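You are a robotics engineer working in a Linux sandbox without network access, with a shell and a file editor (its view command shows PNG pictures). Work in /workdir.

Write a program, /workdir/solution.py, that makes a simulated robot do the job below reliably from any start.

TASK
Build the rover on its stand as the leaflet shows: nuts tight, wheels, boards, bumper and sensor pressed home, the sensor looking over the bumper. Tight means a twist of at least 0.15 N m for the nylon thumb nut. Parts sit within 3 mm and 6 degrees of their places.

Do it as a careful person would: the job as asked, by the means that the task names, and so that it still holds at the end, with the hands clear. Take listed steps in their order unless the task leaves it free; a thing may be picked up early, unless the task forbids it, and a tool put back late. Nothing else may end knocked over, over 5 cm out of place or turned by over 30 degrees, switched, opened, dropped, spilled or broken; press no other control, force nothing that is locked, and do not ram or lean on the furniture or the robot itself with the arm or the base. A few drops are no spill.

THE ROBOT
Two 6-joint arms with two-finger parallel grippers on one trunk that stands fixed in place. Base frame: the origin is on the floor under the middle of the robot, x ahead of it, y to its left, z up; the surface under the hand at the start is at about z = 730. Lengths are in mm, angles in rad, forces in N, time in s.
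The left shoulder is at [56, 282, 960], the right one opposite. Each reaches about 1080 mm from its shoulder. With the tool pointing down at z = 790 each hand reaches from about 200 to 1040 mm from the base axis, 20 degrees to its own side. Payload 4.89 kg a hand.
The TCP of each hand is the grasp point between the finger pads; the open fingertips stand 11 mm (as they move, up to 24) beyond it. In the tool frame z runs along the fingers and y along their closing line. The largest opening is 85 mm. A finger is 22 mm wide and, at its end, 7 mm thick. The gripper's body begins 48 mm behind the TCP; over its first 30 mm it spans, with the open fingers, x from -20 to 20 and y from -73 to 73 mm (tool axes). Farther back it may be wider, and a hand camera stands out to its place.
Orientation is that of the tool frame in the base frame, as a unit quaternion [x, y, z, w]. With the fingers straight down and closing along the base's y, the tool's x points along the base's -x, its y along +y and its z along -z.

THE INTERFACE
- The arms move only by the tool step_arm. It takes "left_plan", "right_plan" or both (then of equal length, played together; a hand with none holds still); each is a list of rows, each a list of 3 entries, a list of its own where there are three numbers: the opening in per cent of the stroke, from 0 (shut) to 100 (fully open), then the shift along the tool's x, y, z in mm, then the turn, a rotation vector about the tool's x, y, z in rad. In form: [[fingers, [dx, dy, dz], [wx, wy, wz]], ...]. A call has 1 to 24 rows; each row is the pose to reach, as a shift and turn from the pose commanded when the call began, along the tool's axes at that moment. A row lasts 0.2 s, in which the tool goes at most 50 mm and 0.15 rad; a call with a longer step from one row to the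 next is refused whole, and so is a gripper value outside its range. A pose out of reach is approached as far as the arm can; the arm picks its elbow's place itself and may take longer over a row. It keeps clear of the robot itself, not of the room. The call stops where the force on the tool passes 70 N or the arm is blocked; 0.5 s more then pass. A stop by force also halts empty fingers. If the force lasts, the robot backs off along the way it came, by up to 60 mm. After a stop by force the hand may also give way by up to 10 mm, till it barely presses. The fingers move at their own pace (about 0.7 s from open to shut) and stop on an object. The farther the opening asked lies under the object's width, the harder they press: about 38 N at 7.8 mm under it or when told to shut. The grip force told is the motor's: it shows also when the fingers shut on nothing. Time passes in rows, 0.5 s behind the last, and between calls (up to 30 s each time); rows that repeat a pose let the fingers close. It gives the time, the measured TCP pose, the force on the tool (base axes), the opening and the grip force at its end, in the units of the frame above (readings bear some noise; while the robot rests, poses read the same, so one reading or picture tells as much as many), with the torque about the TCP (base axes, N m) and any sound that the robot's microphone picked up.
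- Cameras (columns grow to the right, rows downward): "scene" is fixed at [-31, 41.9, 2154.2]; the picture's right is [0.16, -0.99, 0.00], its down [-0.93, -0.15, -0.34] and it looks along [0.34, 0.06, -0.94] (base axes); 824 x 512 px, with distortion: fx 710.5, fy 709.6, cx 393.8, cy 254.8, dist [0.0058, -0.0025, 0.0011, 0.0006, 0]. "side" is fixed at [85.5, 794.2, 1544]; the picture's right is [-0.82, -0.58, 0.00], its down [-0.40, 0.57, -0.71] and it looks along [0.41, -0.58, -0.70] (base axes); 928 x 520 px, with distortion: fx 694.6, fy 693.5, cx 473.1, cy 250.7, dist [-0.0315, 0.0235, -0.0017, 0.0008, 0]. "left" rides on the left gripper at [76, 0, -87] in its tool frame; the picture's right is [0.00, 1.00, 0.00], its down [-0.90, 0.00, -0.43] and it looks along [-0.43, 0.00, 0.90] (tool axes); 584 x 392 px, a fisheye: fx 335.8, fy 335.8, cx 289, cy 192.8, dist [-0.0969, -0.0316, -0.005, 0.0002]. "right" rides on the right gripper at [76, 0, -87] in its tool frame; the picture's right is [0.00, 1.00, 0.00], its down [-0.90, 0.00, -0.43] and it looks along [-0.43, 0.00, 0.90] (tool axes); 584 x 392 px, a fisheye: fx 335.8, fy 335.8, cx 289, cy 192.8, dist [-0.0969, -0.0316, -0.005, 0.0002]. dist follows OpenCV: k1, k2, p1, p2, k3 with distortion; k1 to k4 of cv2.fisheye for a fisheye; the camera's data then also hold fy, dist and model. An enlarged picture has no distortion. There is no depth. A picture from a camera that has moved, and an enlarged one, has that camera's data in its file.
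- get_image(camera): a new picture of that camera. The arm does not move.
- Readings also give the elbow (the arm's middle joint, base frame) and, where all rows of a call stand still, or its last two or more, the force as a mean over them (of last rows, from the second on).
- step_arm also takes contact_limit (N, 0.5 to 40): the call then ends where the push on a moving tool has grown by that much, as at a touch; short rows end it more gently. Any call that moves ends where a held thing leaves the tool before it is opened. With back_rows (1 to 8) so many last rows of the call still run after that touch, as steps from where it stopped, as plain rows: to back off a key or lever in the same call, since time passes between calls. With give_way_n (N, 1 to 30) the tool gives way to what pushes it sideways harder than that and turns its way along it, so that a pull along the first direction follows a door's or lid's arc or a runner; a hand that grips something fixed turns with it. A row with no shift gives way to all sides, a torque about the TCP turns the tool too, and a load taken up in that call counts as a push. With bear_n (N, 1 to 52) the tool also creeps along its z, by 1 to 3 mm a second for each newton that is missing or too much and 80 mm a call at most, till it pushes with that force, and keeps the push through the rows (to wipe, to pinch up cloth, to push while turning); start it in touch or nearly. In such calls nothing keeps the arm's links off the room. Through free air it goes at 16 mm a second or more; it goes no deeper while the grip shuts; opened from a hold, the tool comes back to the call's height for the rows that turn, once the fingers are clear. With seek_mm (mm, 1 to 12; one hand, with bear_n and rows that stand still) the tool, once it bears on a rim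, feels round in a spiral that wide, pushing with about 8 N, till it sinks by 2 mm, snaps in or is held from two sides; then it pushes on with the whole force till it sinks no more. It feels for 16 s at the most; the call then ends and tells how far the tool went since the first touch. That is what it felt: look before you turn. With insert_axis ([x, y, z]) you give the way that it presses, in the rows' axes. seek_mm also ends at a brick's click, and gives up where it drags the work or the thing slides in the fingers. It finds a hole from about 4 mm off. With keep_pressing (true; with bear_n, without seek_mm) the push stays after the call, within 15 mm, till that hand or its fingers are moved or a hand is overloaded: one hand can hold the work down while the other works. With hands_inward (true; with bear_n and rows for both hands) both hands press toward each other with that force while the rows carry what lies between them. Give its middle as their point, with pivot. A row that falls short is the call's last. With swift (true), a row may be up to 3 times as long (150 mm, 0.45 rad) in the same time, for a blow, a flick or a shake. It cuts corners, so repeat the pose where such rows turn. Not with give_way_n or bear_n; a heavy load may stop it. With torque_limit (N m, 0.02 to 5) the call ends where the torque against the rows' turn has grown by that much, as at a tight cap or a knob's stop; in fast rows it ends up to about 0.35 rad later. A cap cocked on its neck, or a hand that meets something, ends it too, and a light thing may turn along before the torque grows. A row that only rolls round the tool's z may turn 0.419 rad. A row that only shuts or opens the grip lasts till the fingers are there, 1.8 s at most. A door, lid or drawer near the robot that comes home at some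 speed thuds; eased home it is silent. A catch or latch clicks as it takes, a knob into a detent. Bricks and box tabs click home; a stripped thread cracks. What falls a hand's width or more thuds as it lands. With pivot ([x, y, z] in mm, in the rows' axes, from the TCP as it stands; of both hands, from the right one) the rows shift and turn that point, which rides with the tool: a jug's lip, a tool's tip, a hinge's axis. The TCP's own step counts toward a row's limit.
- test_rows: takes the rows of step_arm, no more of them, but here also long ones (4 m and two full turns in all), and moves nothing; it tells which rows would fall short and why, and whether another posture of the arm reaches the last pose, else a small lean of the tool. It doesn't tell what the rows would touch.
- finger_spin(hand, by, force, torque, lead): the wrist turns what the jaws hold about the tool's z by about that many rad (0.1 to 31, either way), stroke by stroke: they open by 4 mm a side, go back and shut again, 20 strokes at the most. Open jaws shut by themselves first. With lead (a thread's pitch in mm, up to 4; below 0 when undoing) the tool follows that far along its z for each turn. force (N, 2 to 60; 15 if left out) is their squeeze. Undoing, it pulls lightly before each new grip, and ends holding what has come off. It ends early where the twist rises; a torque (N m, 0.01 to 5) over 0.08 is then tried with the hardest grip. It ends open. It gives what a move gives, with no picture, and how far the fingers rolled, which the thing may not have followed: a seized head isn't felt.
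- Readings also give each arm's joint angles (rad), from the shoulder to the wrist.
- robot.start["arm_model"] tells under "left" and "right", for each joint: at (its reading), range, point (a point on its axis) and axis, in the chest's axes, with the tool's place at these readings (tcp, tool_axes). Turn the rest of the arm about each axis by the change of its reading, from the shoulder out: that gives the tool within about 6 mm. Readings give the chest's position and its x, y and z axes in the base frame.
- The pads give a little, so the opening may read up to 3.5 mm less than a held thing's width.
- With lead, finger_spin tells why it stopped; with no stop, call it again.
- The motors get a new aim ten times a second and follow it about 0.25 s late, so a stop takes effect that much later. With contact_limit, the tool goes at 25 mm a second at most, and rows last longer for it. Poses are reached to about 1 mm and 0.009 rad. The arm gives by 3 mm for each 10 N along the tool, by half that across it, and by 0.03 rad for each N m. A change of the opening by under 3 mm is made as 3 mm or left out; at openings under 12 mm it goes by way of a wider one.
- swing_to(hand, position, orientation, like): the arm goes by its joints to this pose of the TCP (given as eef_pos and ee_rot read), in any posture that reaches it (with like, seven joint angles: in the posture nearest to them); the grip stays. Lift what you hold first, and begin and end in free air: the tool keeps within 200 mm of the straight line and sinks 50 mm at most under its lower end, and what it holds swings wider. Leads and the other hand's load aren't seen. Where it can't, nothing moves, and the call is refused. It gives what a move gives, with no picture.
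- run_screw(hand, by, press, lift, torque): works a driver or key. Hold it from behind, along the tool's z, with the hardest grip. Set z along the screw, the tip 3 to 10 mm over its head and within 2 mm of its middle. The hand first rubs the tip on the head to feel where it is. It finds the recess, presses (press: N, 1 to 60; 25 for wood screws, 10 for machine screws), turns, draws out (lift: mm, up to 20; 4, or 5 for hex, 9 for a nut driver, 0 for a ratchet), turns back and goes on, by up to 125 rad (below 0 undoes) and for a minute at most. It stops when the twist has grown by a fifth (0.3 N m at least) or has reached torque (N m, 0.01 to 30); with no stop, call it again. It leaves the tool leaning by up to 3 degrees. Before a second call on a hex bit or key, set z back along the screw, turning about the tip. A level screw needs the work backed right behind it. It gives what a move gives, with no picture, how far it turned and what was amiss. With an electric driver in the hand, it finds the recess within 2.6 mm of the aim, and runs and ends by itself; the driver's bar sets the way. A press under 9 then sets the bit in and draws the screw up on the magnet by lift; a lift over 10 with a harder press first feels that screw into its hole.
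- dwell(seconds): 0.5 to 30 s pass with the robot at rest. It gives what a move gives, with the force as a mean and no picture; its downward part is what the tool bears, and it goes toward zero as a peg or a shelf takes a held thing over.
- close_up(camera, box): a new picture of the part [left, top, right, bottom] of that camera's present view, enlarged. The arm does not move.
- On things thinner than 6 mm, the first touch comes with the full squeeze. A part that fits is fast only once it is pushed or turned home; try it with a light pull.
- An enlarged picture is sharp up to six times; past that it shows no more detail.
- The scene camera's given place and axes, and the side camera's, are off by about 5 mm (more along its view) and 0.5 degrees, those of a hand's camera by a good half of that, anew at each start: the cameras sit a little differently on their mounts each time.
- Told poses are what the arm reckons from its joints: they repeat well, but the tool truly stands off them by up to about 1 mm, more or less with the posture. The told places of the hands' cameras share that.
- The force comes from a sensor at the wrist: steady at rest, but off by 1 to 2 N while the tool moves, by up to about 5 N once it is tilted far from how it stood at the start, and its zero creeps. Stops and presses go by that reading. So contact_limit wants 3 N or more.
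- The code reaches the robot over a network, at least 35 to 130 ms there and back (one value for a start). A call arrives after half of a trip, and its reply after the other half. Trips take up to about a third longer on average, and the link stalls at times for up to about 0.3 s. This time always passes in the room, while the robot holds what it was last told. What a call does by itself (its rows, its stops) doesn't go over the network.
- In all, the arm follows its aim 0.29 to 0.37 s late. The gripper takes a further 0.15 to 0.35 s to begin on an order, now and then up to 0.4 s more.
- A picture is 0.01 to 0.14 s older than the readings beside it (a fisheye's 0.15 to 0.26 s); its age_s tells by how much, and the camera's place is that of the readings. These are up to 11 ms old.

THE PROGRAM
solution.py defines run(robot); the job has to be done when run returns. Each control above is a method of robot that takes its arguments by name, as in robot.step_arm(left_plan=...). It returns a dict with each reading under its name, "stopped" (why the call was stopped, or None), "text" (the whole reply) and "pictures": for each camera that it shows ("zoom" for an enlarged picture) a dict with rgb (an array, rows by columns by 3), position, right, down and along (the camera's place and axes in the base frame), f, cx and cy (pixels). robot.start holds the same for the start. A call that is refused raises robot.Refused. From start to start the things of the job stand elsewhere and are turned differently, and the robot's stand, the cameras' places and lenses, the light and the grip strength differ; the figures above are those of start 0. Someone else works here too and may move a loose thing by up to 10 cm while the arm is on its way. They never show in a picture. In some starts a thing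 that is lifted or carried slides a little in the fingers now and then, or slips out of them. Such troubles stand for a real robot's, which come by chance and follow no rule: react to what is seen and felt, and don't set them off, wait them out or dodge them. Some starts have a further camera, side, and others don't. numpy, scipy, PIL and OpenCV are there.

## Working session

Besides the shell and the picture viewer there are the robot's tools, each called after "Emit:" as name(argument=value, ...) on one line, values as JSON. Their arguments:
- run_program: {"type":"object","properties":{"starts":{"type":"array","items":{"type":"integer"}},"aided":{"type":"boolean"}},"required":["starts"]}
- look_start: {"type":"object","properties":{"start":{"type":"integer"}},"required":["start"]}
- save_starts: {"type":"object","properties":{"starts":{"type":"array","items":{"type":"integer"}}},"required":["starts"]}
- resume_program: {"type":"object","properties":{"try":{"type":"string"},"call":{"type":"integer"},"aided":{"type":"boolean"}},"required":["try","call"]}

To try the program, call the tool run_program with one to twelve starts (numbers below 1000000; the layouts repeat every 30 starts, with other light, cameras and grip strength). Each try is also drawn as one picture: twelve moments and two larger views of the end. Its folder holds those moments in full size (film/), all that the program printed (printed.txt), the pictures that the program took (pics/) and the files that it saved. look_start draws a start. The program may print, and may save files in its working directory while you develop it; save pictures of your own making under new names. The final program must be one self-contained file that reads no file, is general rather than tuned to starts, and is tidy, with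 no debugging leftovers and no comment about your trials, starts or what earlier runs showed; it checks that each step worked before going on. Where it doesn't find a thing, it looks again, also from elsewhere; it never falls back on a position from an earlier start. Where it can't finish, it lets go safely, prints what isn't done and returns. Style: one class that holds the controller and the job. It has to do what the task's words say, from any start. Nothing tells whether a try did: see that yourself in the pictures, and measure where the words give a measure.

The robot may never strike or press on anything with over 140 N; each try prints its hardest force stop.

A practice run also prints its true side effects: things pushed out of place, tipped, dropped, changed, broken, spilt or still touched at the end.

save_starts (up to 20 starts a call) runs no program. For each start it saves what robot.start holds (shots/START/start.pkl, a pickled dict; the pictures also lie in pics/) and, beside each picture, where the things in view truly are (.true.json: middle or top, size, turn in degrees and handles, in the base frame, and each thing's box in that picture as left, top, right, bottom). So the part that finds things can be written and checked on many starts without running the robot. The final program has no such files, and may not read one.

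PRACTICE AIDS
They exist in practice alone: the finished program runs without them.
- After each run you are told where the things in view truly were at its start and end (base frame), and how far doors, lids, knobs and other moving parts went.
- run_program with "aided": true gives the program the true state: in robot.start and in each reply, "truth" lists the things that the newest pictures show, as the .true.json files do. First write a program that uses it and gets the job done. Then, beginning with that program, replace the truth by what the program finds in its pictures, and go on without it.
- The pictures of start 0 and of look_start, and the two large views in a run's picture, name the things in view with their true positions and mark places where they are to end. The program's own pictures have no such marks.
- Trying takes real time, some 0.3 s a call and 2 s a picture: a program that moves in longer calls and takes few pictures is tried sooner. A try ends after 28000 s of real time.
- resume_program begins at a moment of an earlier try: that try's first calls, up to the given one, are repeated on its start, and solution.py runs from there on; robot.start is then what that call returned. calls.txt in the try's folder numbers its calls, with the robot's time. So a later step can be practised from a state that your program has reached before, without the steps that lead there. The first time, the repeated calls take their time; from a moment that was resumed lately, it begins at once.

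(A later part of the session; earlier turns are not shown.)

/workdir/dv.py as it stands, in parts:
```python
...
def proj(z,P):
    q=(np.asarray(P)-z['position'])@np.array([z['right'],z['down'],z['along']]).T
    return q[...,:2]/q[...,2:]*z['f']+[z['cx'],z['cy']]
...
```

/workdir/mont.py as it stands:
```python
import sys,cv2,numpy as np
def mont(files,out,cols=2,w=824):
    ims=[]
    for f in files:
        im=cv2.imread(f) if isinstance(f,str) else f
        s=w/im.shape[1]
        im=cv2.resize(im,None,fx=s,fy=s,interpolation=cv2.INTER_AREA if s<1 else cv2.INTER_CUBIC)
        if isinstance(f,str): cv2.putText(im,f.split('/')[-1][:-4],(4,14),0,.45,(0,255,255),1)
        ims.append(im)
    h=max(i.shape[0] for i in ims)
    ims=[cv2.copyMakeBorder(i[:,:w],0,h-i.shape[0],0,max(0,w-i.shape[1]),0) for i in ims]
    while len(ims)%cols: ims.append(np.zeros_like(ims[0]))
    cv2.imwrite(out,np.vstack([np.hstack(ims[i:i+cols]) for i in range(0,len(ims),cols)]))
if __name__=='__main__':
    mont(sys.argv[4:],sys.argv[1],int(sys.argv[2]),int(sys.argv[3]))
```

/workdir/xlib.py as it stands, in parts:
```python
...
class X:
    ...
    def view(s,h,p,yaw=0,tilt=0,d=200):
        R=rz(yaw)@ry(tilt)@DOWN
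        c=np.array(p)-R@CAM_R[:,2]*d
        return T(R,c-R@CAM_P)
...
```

View /workdir/v/a.png

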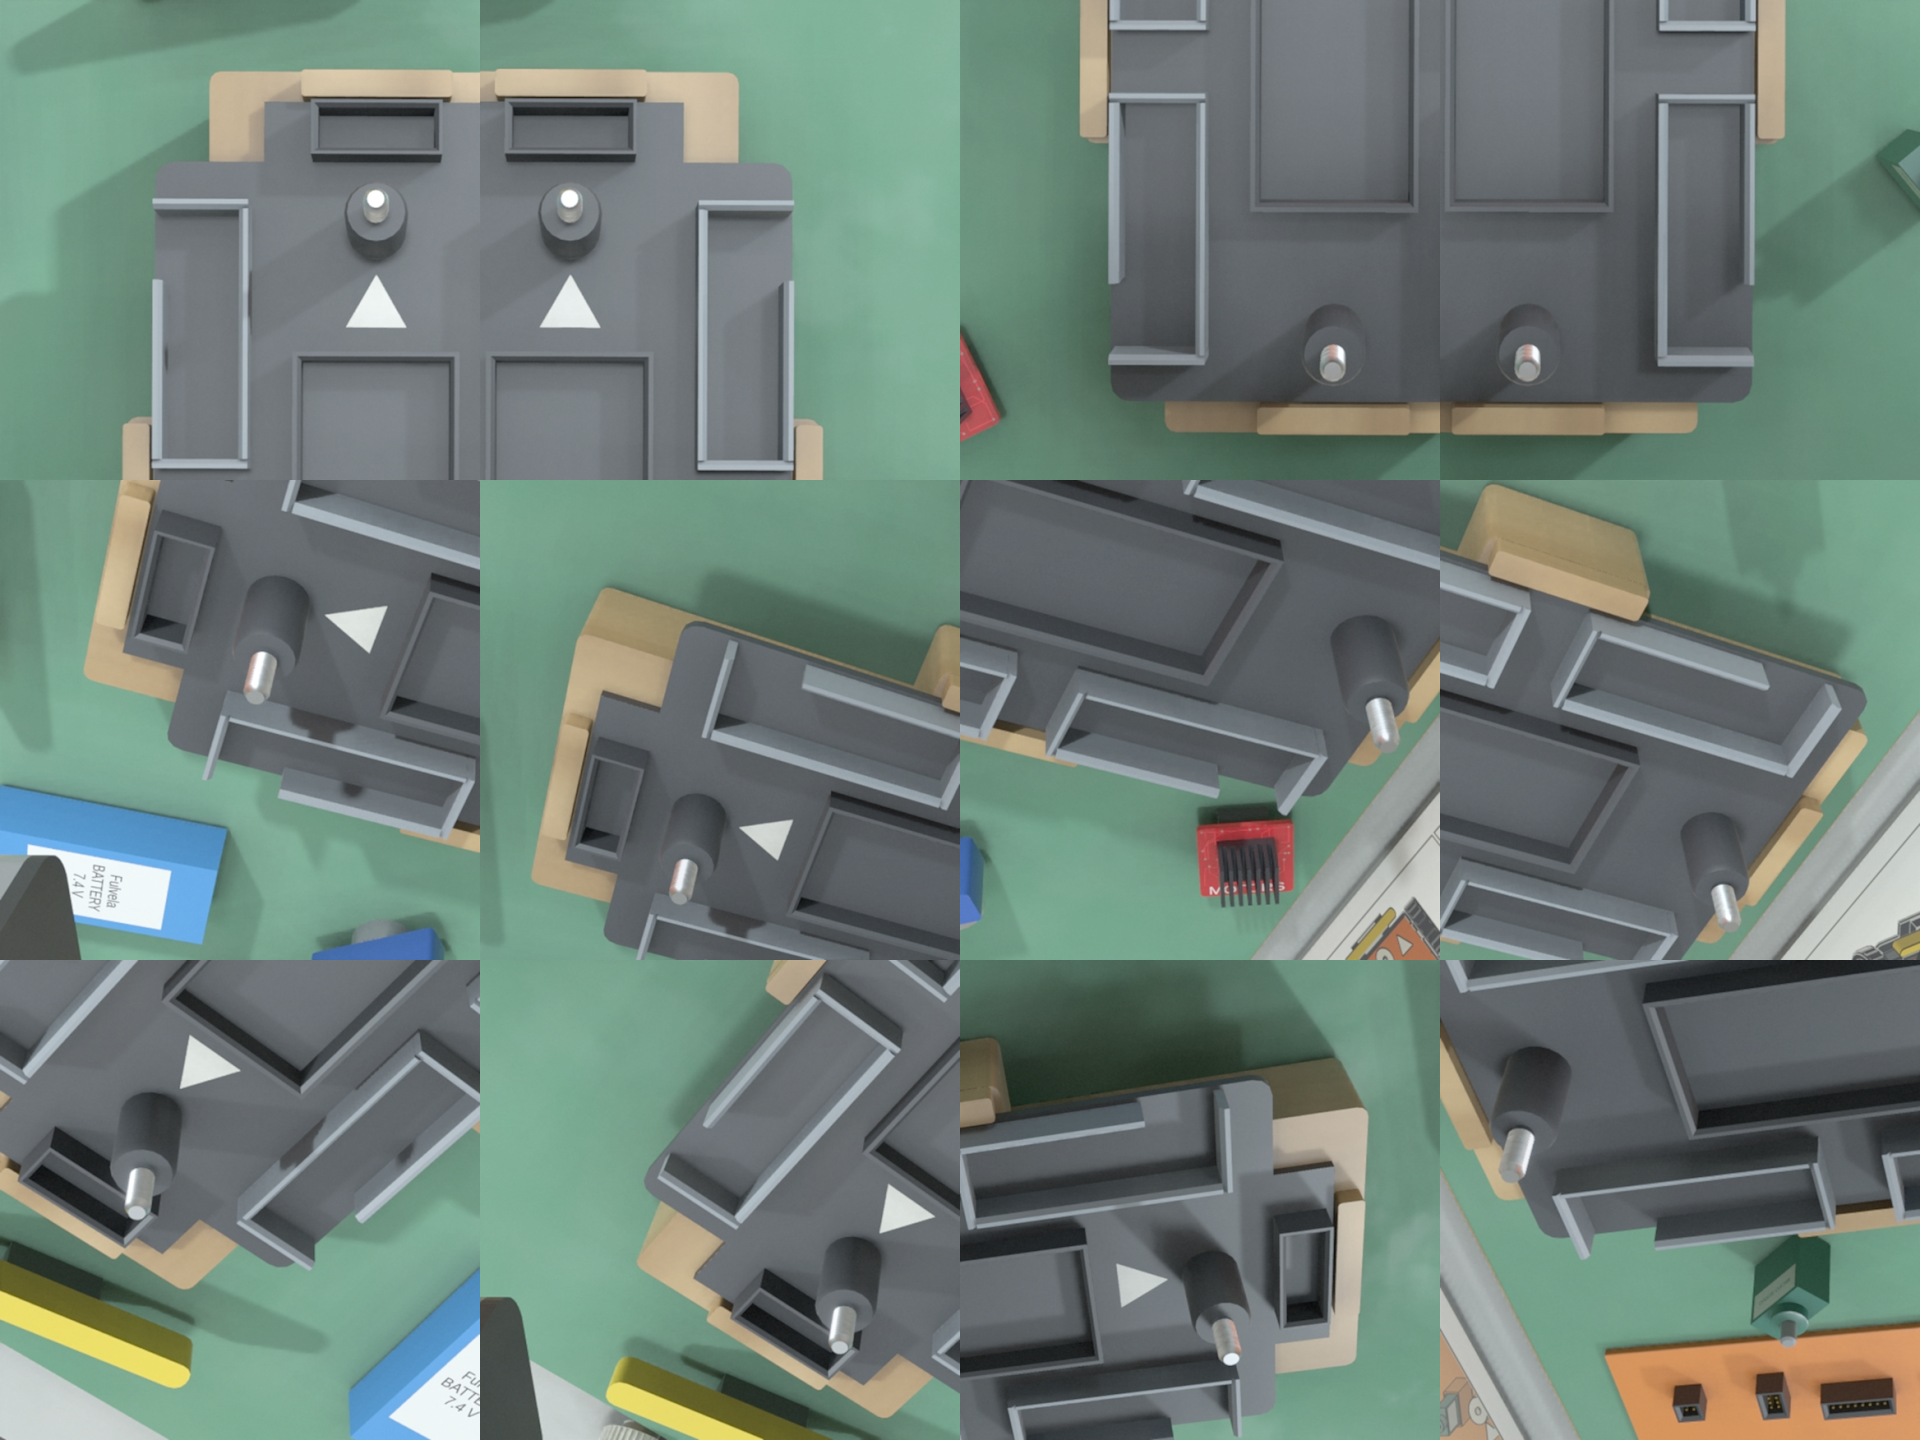

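```bash
cd /workdir; mkdir -p src; cat > src/a_geom.py <<'E'
import itertools
from types import SimpleNamespace as Record

import cv2
import numpy as np
from scipy.spatial.transform import Rotation

# ---------------------------------------------------------------- frames

EX, EY, EZ = np.eye(3)


def unit(v):
    return np.asarray(v, float) / np.linalg.norm(v)


def turn(axis, degrees):
    """Rotation matrix about an axis."""
    return Rotation.from_rotvec(unit(axis) * np.radians(degrees)).as_matrix()


def frame(origin=(0, 0, 0), axes=None):
    pose = np.eye(4)
    pose[:3, 3] = origin
    if axes is not None:
        pose[:3, :3] = axes
    return pose


def inverse(pose):
    return frame(-pose[:3, :3].T @ pose[:3, 3], pose[:3, :3].T)


def place(pose, points):
    """Points of a frame, given in its parent."""
    return np.asarray(points, float) @ pose[:3, :3].T + pose[:3, 3]


def shifted(pose, by):
    return frame(pose[:3, 3] + by, pose[:3, :3])


def nudged(pose, step):
    """The pose shifted by step[:3] and turned about its origin by step[3:]."""
    return frame(pose[:3, 3] + step[:3], Rotation.from_rotvec(step[3:]).as_matrix() @ pose[:3, :3])


def step_between(start, end):
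    """The step for which nudged(start, step) is end."""
    spin = Rotation.from_matrix(end[:3, :3] @ start[:3, :3].T).as_rotvec()
    return np.r_[end[:3, 3] - start[:3, 3], spin]


def apart(start, end):
    """Distance in mm and angle in degrees between two poses."""
    step = step_between(start, end)
    return np.linalg.norm(step[:3]), np.degrees(np.linalg.norm(step[3:]))


def angle(a, b):
    return np.degrees(np.arccos(np.clip(unit(a) @ unit(b), -1, 1)))


def aligning(a, b):
    """The smallest rotation that takes direction a to direction b."""
    axis = np.cross(a, b)
    if np.linalg.norm(axis) < 1e-9:
        axis = np.cross(a, np.eye(3)[np.argmin(np.abs(a))])
    return turn(axis, angle(a, b))


# ---------------------------------------------------------------- solids

def prism(colour, outline, ends, axis=2):
    """A convex outline, in the two axes that follow `axis`, drawn out along it."""
    outline = np.asarray(outline, float)
    after = np.roll(outline, -1, 0)
    if np.sum(outline[:, 0] * after[:, 1] - outline[:, 1] * after[:, 0]) < 0:
        outline = outline[::-1]
    rings = [np.c_[np.full(len(outline), end), outline] for end in sorted(ends)]
    return colour, np.roll(rings, axis, 2)


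def block(colour, x, y, z, corner=0.0, axis=2):
    """A box between these limits, its edges along `axis` rounded."""
    ends, u, v = np.sort(np.roll([x, y, z], -axis, 0))
    outline = []
    for quarter, (i, j) in enumerate([(1, 1), (0, 1), (0, 0), (1, 0)]):
        middle = np.array([u[i] + corner * (1 - 2 * i), v[j] + corner * (1 - 2 * j)])
        for a in np.radians(90 * quarter + np.linspace(0, 90, 5 if corner else 1)):
            outline.append(middle + corner * np.array([np.cos(a), np.sin(a)]))
    return prism(colour, outline, ends, axis)


def disc(colour, middle, radius, ends, axis=2):
    a = np.linspace(0, 2 * np.pi, 32, endpoint=False)
    return prism(colour, middle + radius * np.c_[np.cos(a), np.sin(a)], ends, axis)


def solid(prisms, spacing=1.5):
    """A body of prisms, with their faces as planes and with points along their edges."""
    normals, offsets, first, edges = [], [], [], []
    for index, (_, (low, high)) in enumerate(prisms):
        n, base, up = len(low), len(normals), unit(high[0] - low[0])
        sides = [unit(np.cross(low[(i + 1) % n] - low[i], up)) for i in range(n)]
        first.append(base)
        normals += sides + [-up, up]
        offsets += [s @ p for s, p in zip(sides, low)] + [-up @ low[0], up @ high[0]]
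        thick = (high[0] - low[0]) @ up > 0.3
        for i in range(n):
            j = (i + 1) % n
            edges.append((high[i], high[j], base + i, base + n + 1, index))
            if thick:
                edges.append((low[i], low[j], base + i, base + n, index))
                edges.append((low[j], high[j], base + i, base + j, index))
    starts, stops, face_a, face_b, owner = (np.array(column) for column in zip(*edges))
    body = Record(prisms=prisms, normals=np.array(normals), offsets=np.array(offsets), first=np.array(first),
                  colours=np.array([colour for colour, _ in prisms]), starts=starts, stops=stops,
                  corners=np.vstack([rings.reshape(-1, 3) for _, rings in prisms]))
    lengths = np.linalg.norm(stops - starts, axis=1)
    counts = np.maximum(1, np.round(lengths / spacing)).astype(int)
    edge = np.repeat(np.arange(len(edges)), counts)
    share = np.concatenate([(np.arange(n) + 0.5) / n for n in counts])
    points = starts[edge] + share[:, None] * (stops - starts)[edge]

    # Edges buried in a neighbour, or flush with one of the same colour, don't show.
    a, b = 0.2 * body.normals[face_a[edge]], 0.2 * body.normals[face_b[edge]]
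    sharp = np.sum(a * b, 1) < 0.035
    beyond, past_a, past_b = (plane_gaps(body, points + side) < 0 for side in (a + b, a - b, b - a))
    alike = body.colours[owner[edge], None] == body.colours
    buried = beyond.any(1) & (past_a.any(1) & past_b.any(1) | ~sharp)
    flush = sharp & ~beyond.any(1) & ((past_a | past_b) & alike).any(1)
    keep = ~buried & ~flush
    body.edge, body.share, body.points, body.sharp = edge[keep], share[keep], points[keep], sharp[keep]
    body.face_a, body.face_b, body.owner = face_a[body.edge], face_b[body.edge], owner[body.edge]
    body.tangents = ((stops - starts) / lengths[:, None])[body.edge]
    body.stretch = (lengths / counts)[body.edge]
    body.low, body.high = body.corners.min(0), body.corners.max(0)
    body.middle = (body.low + body.high) / 2
    body.radius = np.linalg.norm(body.corners - body.middle, axis=1).max()
    return body


def plane_gaps(body, points):
    """How far each point lies outside each prism (negative inside)."""
    return np.maximum.reduceat(points @ body.normals.T - body.offsets, body.first, axis=1)


def cast(body, eye, points):
    """Where rays from the eye through the points meet the body (1 is at the point), and which prism."""
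    slope = ((points - eye) @ body.normals.T).astype(np.float32)
    slope[slope == 0] = 1e-9
    reach = (body.offsets - body.normals @ eye).astype(np.float32) / slope
    enter = np.maximum.reduceat(np.where(slope < 0, reach, -np.inf), body.first, axis=1)
    leave = np.minimum.reduceat(np.where(slope > 0, reach, np.inf), body.first, axis=1)
    enter[(enter > leave) | (enter < 0)] = np.inf
    return enter.min(1), enter.argmin(1)
E
cat > src/c_edges.py <<'E'
# ---------------------------------------------------------------- fitting solids to pictures

def project(view, points):
    local = place(inverse(view.pose), points)
    return local[..., :2] / np.maximum(local[..., 2:], 1e-3) * view.f + view.centre


def in_view(view, points, margin=4):
    pixels = project(view, points)
    return np.all((pixels > margin) & (pixels < np.array(view.rgb.shape[1::-1]) - 1 - margin), -1)


def hidden(view, points, others):
    """Which points the other bodies, given with their poses, hide from the camera."""
    eye, lost = view.pose[:3, 3], np.zeros(len(points), bool)
    rays = points - eye
    for body, pose in others:
        towards = place(pose, body.middle) - eye
        along = np.clip(rays @ towards / np.sum(rays * rays, 1), 0, 1)
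        near = ~lost & (np.linalg.norm(rays * along[:, None] - towards, axis=1) < body.radius)
        if near.any():
            back = inverse(pose)
            lost[near] = cast(body, place(back, eye), place(back, points[near]))[0] < 0.995
    return lost


def seen_edges(body, pose, view, others=()):
    """Indices of the body's edge points that the picture should show."""
    eye = place(inverse(pose), view.pose[:3, 3])
    facing = body.normals @ eye > body.offsets
    a, b = facing[body.face_a], facing[body.face_b]
    index = np.flatnonzero(((a != b) | (a & body.sharp)) & in_view(view, place(pose, body.points)))
    if len(index):
        points = body.points[index]
        index = index[(1 - cast(body, eye, points)[0]) * np.linalg.norm(points - eye, axis=1) < 0.5]
    return index[~hidden(view, place(pose, body.points[index]), list(others) + view.own)]


def sample(image, pixels):
    pixels = pixels.astype(np.float32)
    return cv2.remap(image, pixels[..., 0], pixels[..., 1], cv2.INTER_LINEAR, borderMode=cv2.BORDER_REPLICATE)


def match_edges(view, points, tangents, reach):
    """Seek an edge of the picture across each edge point, about `reach` mm to either side.

    Gives the direction of search in space, how far along it the edge lies (mm), and its clearness (0 to 1).
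    """
    eye = view.pose[:3, 3]
    across = np.cross(tangents, points - eye)
    across /= np.linalg.norm(across, axis=1, keepdims=True) + 1e-9
    pixels = project(view, points)
    along = project(view, points + 0.1 * tangents) - pixels
    along /= np.linalg.norm(along, axis=1, keepdims=True) + 1e-9
    normal = along[:, ::-1] * [-1, 1]
    per_mm = np.sum((project(view, points + 0.1 * across) - pixels) * normal, 1) / 0.1
    scale = np.median(np.abs(per_mm))
    stride = max(1.0, reach * scale / 10)
    count = int(np.ceil(2.5 * reach * scale / stride)) + 3
    steps = np.arange(-count, count + 1) * stride
    line = pixels[:, None] + normal[:, None] * steps[:, None]
    strips = [sample(view.smooth, line + k * stride * along[:, None]) for k in (-3, -1, 1, 3)]
    profile = np.mean(strips, 0)
    change = profile[:, 2:] - profile[:, :-2]
    level = cv2.blur(profile, (9, 1))[:, 1:-1] + 20
    bright = np.sum(change * level, 2, keepdims=True) / np.sum(level * level, 2, keepdims=True)
    tint = np.linalg.norm(change - bright * level, axis=2) / level.mean(2)
    strength = np.hypot(bright[..., 0], 1.5 * tint)
    middle = strength[:, 1:-1]
    peaks = np.where((middle >= strength[:, 2:]) & (middle > strength[:, :-2]), middle, 0)
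    clear = peaks ** 2 / (peaks ** 2 + 0.07 ** 2)
    near = np.exp(-0.5 * (steps[2:-2] / (reach * np.abs(per_mm[:, None]) + 1)) ** 2)
    best = np.argmax(clear * peaks ** 0.3 * near, 1)
    rows = np.arange(len(points))
    before, at, after = (strength[rows, best + k] for k in range(3))
    between = np.clip(0.5 * (before - after) / np.minimum(before - 2 * at + after, -1e-6), -0.5, 0.5)
    return across, (steps[best + 2] + between * stride) / per_mm, clear[rows, best]
E
cat > core.py <<'E'
import glob
for _f in sorted(glob.glob('/workdir/src/[a-f]*.py')):
    exec(compile(open(_f).read(),_f,'exec'))
E
cat > devfit.py <<'E'
from core import *
import pickle
from mont import mont
np.set_printoptions(precision=2,suppress=True,linewidth=200)
def mkview(z):
    ax=np.array([z['right'],z['down'],z['along']]).T
    u,_,vt=np.linalg.svd(ax)
    v=Record(pose=frame(z['position'],u@vt),f=z['f'],centre=np.array([z['cx'],z['cy']]),rgb=z['rgb'],own=[],tag=z.get('tag'),hand=z.get('hand'),tool=z.get('pose'),n=z.get('n'))
    v.smooth=cv2.GaussianBlur(z['rgb'],(0,0),.8).astype(np.float32)
    v.raw=v.pose.copy()
    return v
def load(run,tag=None,he=None):
    L=pickle.load(open(f'runs/{run}/log.pkl','rb'))
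    V=[mkview(z) for z in L if tag is None or z['tag'] in tag.split(',')]
    if he:
        for v in V: v.pose=v.raw@he[v.hand]; v.raw=v.pose.copy()
    return V
def overlay(v,items,g=1.5,s=2,col=(0,255,255)):
    im=cv2.resize((255*(v.rgb[:,:,::-1]/255.)**(1/g)).astype(np.uint8),None,fx=s,fy=s,interpolation=cv2.INTER_CUBIC)
    for b,p in items:
        i=seen_edges(b,p,v,[(bb,pp) for bb,pp in items if bb is not b])
        for q in project(v,place(p,b.points[i])): cv2.circle(im,tuple(int(x) for x in ((q+.5)*s-.5)*16),int(16*max(1,s*.7)),col,-1,cv2.LINE_AA,4)
    return im
def rectify(v,F,xr,yr,s=8):
    X,Y=np.meshgrid(np.arange(xr[0],xr[1],1/s),np.arange(yr[1],yr[0],-1/s))
    uv=project(v,place(F,np.stack([X,Y,0*X],-1))).astype(np.float32)
    return cv2.remap(v.rgb[:,:,::-1].copy(),uv[...,0],uv[...,1],cv2.INTER_CUBIC)
def grid(im,xr,yr,s,g=10,gain=1.5):
    im=(255*(im/255.)**(1/gain)).astype(np.uint8)
    for x in range(int(np.ceil(xr[0]/g))*g,int(xr[1]),g):
        for y in range(int(np.ceil(yr[0]/g))*g,int(yr[1]),g): cv2.drawMarker(im,(int((x-xr[0])*s),int((yr[1]-y)*s)),(0,255,255),cv2.MARKER_CROSS,5)
        cv2.putText(im,str(x),(int((x-xr[0])*s)-8,12),0,.4,(0,255,255),1)
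    for y in range(int(np.ceil(yr[0]/g))*g,int(yr[1]),g): cv2.putText(im,str(y),(0,int((yr[1]-y)*s)+4),0,.4,(0,255,255),1)
    return im
def bundle(make,P,pose,V,free=(),he=False,reaches=(3,2,1.5,1,.7,.5,.3,.3),nuis=.3,level=True,spacing=1.5,others=(),fixz=False,verbose=True):
    """dims + pose + handeye + per-stop nuisance"""
    P=dict(P); free=list(free); keys=sorted({tuple(np.round(v.raw[:3,3],0)) for v in V})
    grp=[keys.index(tuple(np.round(v.raw[:3,3],0))) for v in V]
    nf=len(free); n=12+nf+3*len(keys); H=np.eye(4); nu=np.zeros((len(keys),3)); P0=dict(P)
    for reach in reaches:
        b=solid(make(Record(**P)),spacing); D=[]
        for k in free:
            c=solid(make(Record(**dict(P,**{k:P[k]+.02}))),50)
            D.append((c.starts[b.edge]+b.share[:,None]*(c.stops-c.starts)[b.edge]-b.points)/.02@pose[:3,:3].T)
        A=np.zeros((n,n)); g=np.zeros(n); res=[]
        for v,k in zip(V,grp):
            v.pose=shifted(v.raw@H,nu[k])
            i=seen_edges(b,pose,v,others)
            if len(i)<5: continue
            p=place(pose,b.points[i]); a,d,c=match_edges(v,p,b.tangents[i]@pose[:3,:3].T,reach)
            w=c*b.stretch[i]/(1+(d/(reach*.5))**2)**2
            J=np.zeros((len(i),n)); J[:,:3]=a; J[:,3:6]=np.cross(p-pose[:3,3],a)
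            R=v.pose[:3,:3]; J[:,6:9]=-a@R; J[:,9:12]=-np.cross(p-v.pose[:3,3],a)@R
            for j in range(nf): J[:,12+j]=np.sum(D[j][i]*a,1)
            J[:,12+nf+3*k:15+nf+3*k]=-a
            A+=J.T@(J*w[:,None]); g+=J.T@(w*d); res.append(np.c_[d,c])
        pr=np.full(n,1e-3); pr[3:5]=1e12 if level else 1e-3; pr[6:12]=1e-2 if he else 1e14; pr[12:12+nf]=.5
        if fixz: pr[2]=1e12
        pr[12+nf:]=(1/nuis**2 if nuis and reach<1.2 else 1e9); g[12+nf:]-=pr[12+nf:]*nu.ravel()
        x=np.linalg.solve(A+np.diag(pr),g)
        pose=nudged(pose,x[:6]); H=H@nudged(np.eye(4),x[6:12]); nu+=x[12+nf:].reshape(-1,3)
        for j,k in enumerate(free): P[k]+=x[12+j]
    for v,k in zip(V,grp): v.pose=shifted(v.raw@H,nu[k])
    res=np.vstack(res)
    if verbose:
        print('pose',pose[:3,3],Rotation.from_matrix(pose[:3,:3]).as_euler('xyz',degrees=True),'med',np.median(abs(res[res[:,1]>.5,0])).round(3),'inl',np.mean((abs(res[:,0])<.25)&(res[:,1]>.5)).round(2),'nuis',nu.std(0))
        if he: print('he',H[:3,3],np.degrees(Rotation.from_matrix(H[:3,:3]).as_rotvec()))
        if free: print({k:round(float(P[k]),2) for k in free})
    return P,pose,H
E
python3 - <<'E'
from devfit import *
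V=load('006_start0','deck')
mk=lambda p:[block('o',(-p.a,p.a),(-p.b,p.b),(-p.t,0))]
pose=frame([608,290,744],turn(EZ,178))
P,pose,H=bundle(mk,dict(a=86,b=55,t=3),pose,V,he=True,reaches=(6,6,4,4,3,3,2,2,1,1))
P,pose,H=bundle(mk,dict(a=86,b=55,t=3),pose,V,free='abt',he=True,reaches=(6,6,4,4,3,3,2,2,1,1,.5,.5,.3,.3))
pickle.dump(dict(left=H),open('he0.pkl','wb'))
cv2.imwrite('v/a.png',np.vstack([grid(rectify(V[0],shifted(pose,[0,0,dz]),(-95,95),(-60,60),7),(-95,95),(-60,60),7) for dz in (0,9)]))
V=load('006_start0','chassis',dict(left=H))
W=V[::5]
ims=[]
for z in (770,774,778,782,786,790):
    F=frame([580,90,z],turn(EZ,180)); ims.append(grid(np.mean([rectify(v,F,(-100,110),(-70,70),3) for v in W],0),(-100,110),(-70,70),3,20))
mont(ims,'v/b.png',3,630)
E
```

```text
pose [608.86 291.87 744.12] [ -0.     0.   177.26] med 0.189 inl 0.57 nuis [0.2  0.36 0.17]
he [-1.62  2.9   3.04] [ 0.13 -0.14  0.26]
pose [608.78 291.78 743.47] [ -0.     0.   176.96] med 0.084 inl 0.7 nuis [0.2  0.36 0.14]
he [-0.39  3.63 15.86] [ 0.34 -0.38  0.59]
{'a': 82.49, 'b': 52.79, 't': 0.25}
```

View /workdir/v/a.png

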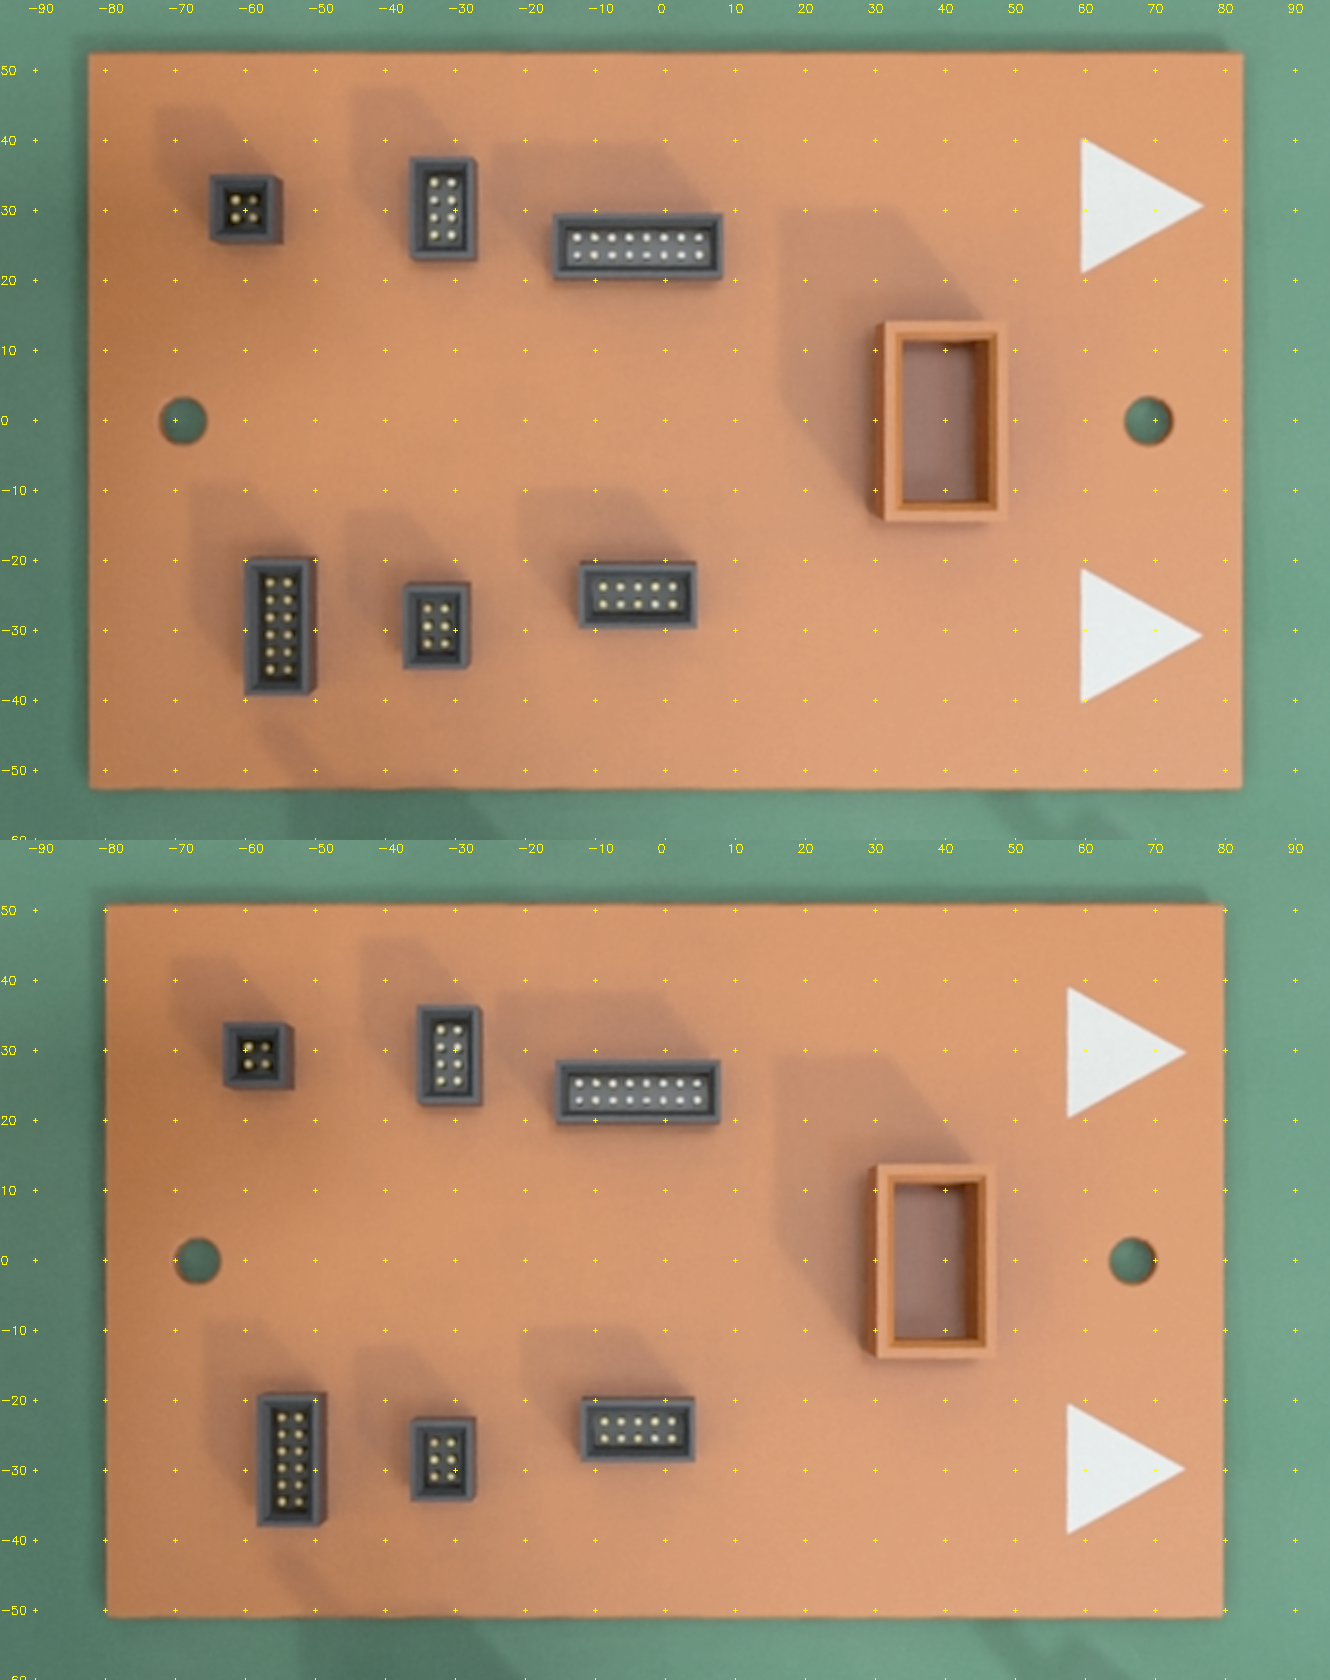

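View /workdir/v/b.png

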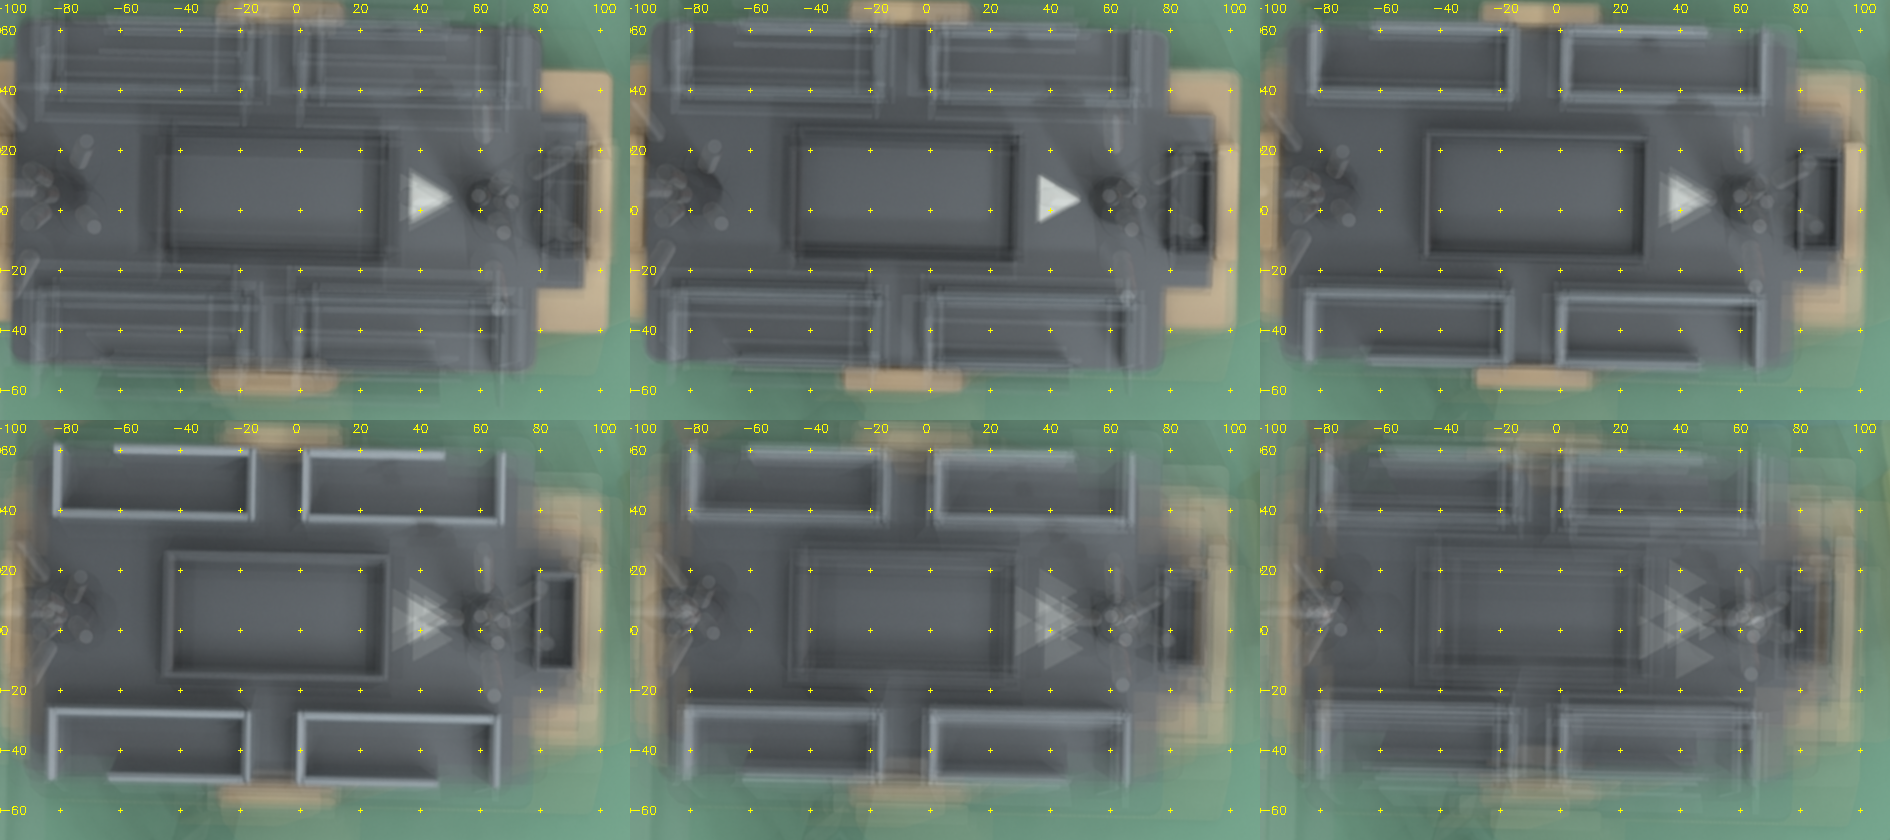

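```bash
cd /workdir; cat > devmodels.py <<'E'
from devfit import *
def wall(c,axis,span,inner,outer,z0,z1,ch,cv):
    """wall along axis (0/1), from inner face to outer face, chamfer at inner top"""
    s=np.sign(outer-inner)
    o=np.array([(inner,z0),(outer,z0),(outer,z1),(inner+s*ch,z1),(inner,z1-cv)])
    return prism(c,o if axis==0 else o[:,::-1],span,axis)
def pocket(c,x,y,a,b,t,h,ch,cv):
    return [wall(c,0,(x-a-t,x+a+t),y+s*b,y+s*(b+t),0,h,ch,cv) for s in (1,-1)]+[wall(c,1,(y-b-t,y+b+t),x+s*a,x+s*(a+t),0,h,ch,cv) for s in (1,-1)]
def deck(p):
    L=[block('orange',(-86,86),(-55,55),(-p.t,0))]
    for x,y,nx,ny in [(p.x1,p.y1,2,2),(p.x2,p.y2,2,4),(p.x3,p.y3,8,2),(p.x4,p.y4,2,6),(p.x5,p.y5,2,3),(p.x6,p.y6,5,2)]:
        L.append(block('black',(x-nx*1.27-p.e,x+nx*1.27+p.e),(y-ny*1.27-p.e,y+ny*1.27+p.e),(0,p.h)))
    L+=pocket('orange',p.px,0,p.pa,p.pb,p.pt,p.ph,p.ch,p.cv)
    for s in (1,-1):
        L.append(prism('white',[(p.t0,s*(p.ty-p.tw)),(p.t0,s*(p.ty+p.tw)),(p.t1,s*p.ty)],(0,.1)))
        L.append(disc('any',(s*p.hx,0),p.hr,(0,.1)))
    return L
DECK=dict(t=3,x1=-61,y1=31,x2=-33,y2=31,x3=-4,y3=25.5,x4=-56,y4=-30,x5=-33.5,y5=-30,x6=-4,y6=-25.5,e=2.2,h=9,px=40,pa=6.3,pb=11.8,pt=2.4,ph=13,ch=1,cv=1,t0=62,t1=80,ty=32,tw=10,hx=72,hr=3.5)
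def chassis(p):
    L=[block('dark',(-p.a,p.a),(-p.b,p.b),(-p.t,0),p.r),block('dark',(p.a,p.nx),(-p.ny,p.ny),(-p.t,0))]
    L+=pocket('dark',p.bx,0,p.ba,p.bb,p.bt,p.bh,p.bc,p.bv)+pocket('dark',p.px,0,p.pa,p.pb,p.pt,p.ph,p.pc,p.pv)
    L.append(prism('white',[(p.t0,-p.tw),(p.t0,p.tw),(p.t1,0)],(0,.1)))
    for s in (1,-1):
        L+=[disc('dark',(s*p.sx,0),p.sr,(0,p.sh)),disc('steel',(s*p.sx,0),p.ur,(p.sh,p.uh))]
        for u in (1,-1):
            L.append(wall('grey',0,(s*(p.c0-p.ct),s*(p.c1+p.ct)),u*p.d0,u*(p.d0-p.ct),0,p.h,p.ch,p.cv))
            L.append(wall('grey',0,(s*(p.c0-p.ct),s*p.c2),u*p.d1,u*(p.d1+p.ct),0,p.h,p.ch,p.cv))
            L.append(wall('grey',1,(u*(p.d0-p.ct),u*(p.d1+p.ct)),s*p.c0,s*(p.c0-p.ct),0,p.h,p.ch,p.cv))
            L.append(wall('grey',1,(u*(p.d0-p.ct),u*(p.d1+p.ct)),s*p.c1,s*(p.c1+p.ct),0,p.h,p.ch,p.cv))
    L.append(block('wood',(p.w0,p.w1),(-p.wy,p.wy),(-p.wz,-p.t),p.wr))
    for s in (1,-1): L.append(block('wood',(-p.ka,p.ka),(s*p.k0,s*p.k1),(-p.t,p.kh),1.5))
    L.append(block('wood',(p.f0,p.f1),(-p.fa,p.fa),(-p.t,p.kh),1.5)); L.append(block('wood',(p.g0,p.g1),(-p.fa,p.fa),(-p.t,p.kh),1.5))
    return L
CHASSIS=dict(a=90,b=58,t=3,r=5,nx=107,ny=30,bx=0,ba=36.8,bb=19.8,bt=2,bh=6,bc=1,bv=1,px=98,pa=5.5,pb=15.5,pt=2,ph=9,pc=1,pv=1,t0=46,t1=60,tw=8,sx=72,sr=8,sh=26,ur=3,uh=43,c0=10.5,c1=75.5,c2=57,d0=34.5,d1=55.5,ct=2.4,h=9,ch=1,cv=1,w0=-98,w1=115,wy=45,wz=33,wr=3,ka=21,k0=58.5,k1=65.5,kh=4,f0=107.5,f1=114.5,fa=20,g0=-97.5,g1=-90.5)
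E
python3 - <<'E'
from devmodels import *
V=load('006_start0','deck')
pose=frame([608.8,291.8,744],turn(EZ,177.3))
P,pose,H=bundle(deck,DECK,pose,V,he=True,reaches=(3,3,2,2,1.5))
P,pose,H=bundle(deck,DECK,pose,V,free=DECK,he=True,reaches=(3,3,2,2,1.5,1,1,.7,.5,.5,.3,.3))
pickle.dump(dict(left=H),open('he0.pkl','wb')); pickle.dump(P,open('P_deck.pkl','wb'))
b=solid(deck(Record(**P)))
ims=[overlay(V[i],[(b,pose)]) for i in (4,8,19)]
V=load('006_start0','chassis',dict(left=H))
pose=frame([588,85,774.5],turn(EZ,179))
P,pose,H=bundle(chassis,CHASSIS,pose,V[::5],reaches=(3,3,2,2,1.5),spacing=3)
P,pose,H=bundle(chassis,CHASSIS,pose,V,free=CHASSIS,he=True,reaches=(2,1.5,1,1,.7,.5,.5,.3,.3),spacing=2)
pickle.dump(P,open('P_chassis.pkl','wb'))
b=solid(chassis(Record(**P)))
ims+=[overlay(V[i],[(b,pose)]) for i in (1,12,34)]
mont(ims,'v/a.png',3,660)
E
```

```text
pose [608.84 291.57 743.5 ] [ -0.     0.   176.87] med 0.487 inl 0.25 nuis [0. 0. 0.]
he [1.08 0.54 3.26] [-0.19 -0.63  0.47]
pose [608.87 291.89 743.64] [ -0.     0.   176.85] med 0.238 inl 0.49 nuis [0.16 0.18 0.14]
he [0.93 2.43 3.65] [ 0.08 -0.59  0.6 ]
{'t': 1.76, 'x1': -60.93, 'y1': 31.69, 'x2': -32.03, 'y2': 31.58, 'x3': -3.53, 'y3': 25.88, 'x4': -56.18, 'y4': -29.29, 'x5': -33.38, 'y5': -29.11, 'x6': -3.85, 'y6': -24.88, 'e': 1.51, 'h': 9.78, 'px': 39.17, 'pa': 6.99, 'pb': 11.82, 'pt': 1.03, 'ph': 13.08, 'ch': 0.91, 'cv': 2.59, 't0': 61.86, 't1': 80.17, 'ty': 32.01, 'tw': 10.21, 'hx': 71.72, 'hr': 3.3}
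pose [588.44  84.9  774.01] [  0.     0.   178.83] med 0.624 inl 0.22 nuis [0. 0. 0.]
pose [588.8   85.36 773.93] [   0.      0.   -179.87] med 0.283 inl 0.42 nuis [0.16 0.19 0.25]
he [-3.02  0.2  -3.51] [-0.03  0.54 -1.16]
{'a': 90.96, 'b': 59.3, 't': 2.79, 'r': 4.89, 'nx': 107.6, 'ny': 30.43, 'bx': -0.43, 'ba': 37.31, 'bb': 20.28, 'bt': 1.19, 'bh': 6.99, 'bc': 1.08, 'bv': 1.07, 'px': 98.67, 'pa': 6.13, 'pb': 15.5, 'pt': 1.57, 'ph': 8.51, 'pc': 0.33, 'pv': 0.06, 't0': 46.45, 't1': 61.18, 'tw': 8.42, 'sx': 72.71, 'sr': 7.83, 'sh': 24.36, 'ur': 2.93, 'uh': 43.07, 'c0': 10.65, 'c1': 76.21, 'c2': 57.6, 'd0': 35.44, 'd1': 56.09, 'ct': 2.29, 'h': 10.36, 'ch': 1.51, 'cv': 1.69, 'w0': -99.99, 'w1': 116.26, 'wy': 45.6, 'wz': 31.45, 'wr': 3.86, 'ka': 20.32, 'k0': 60.0, 'k1': 67.51, 'kh': 3.18, 'f0': 107.71, 'f1': 115.03, 'fa': 20.07, 'g0': -98.73, 'g1': -91.49}
```

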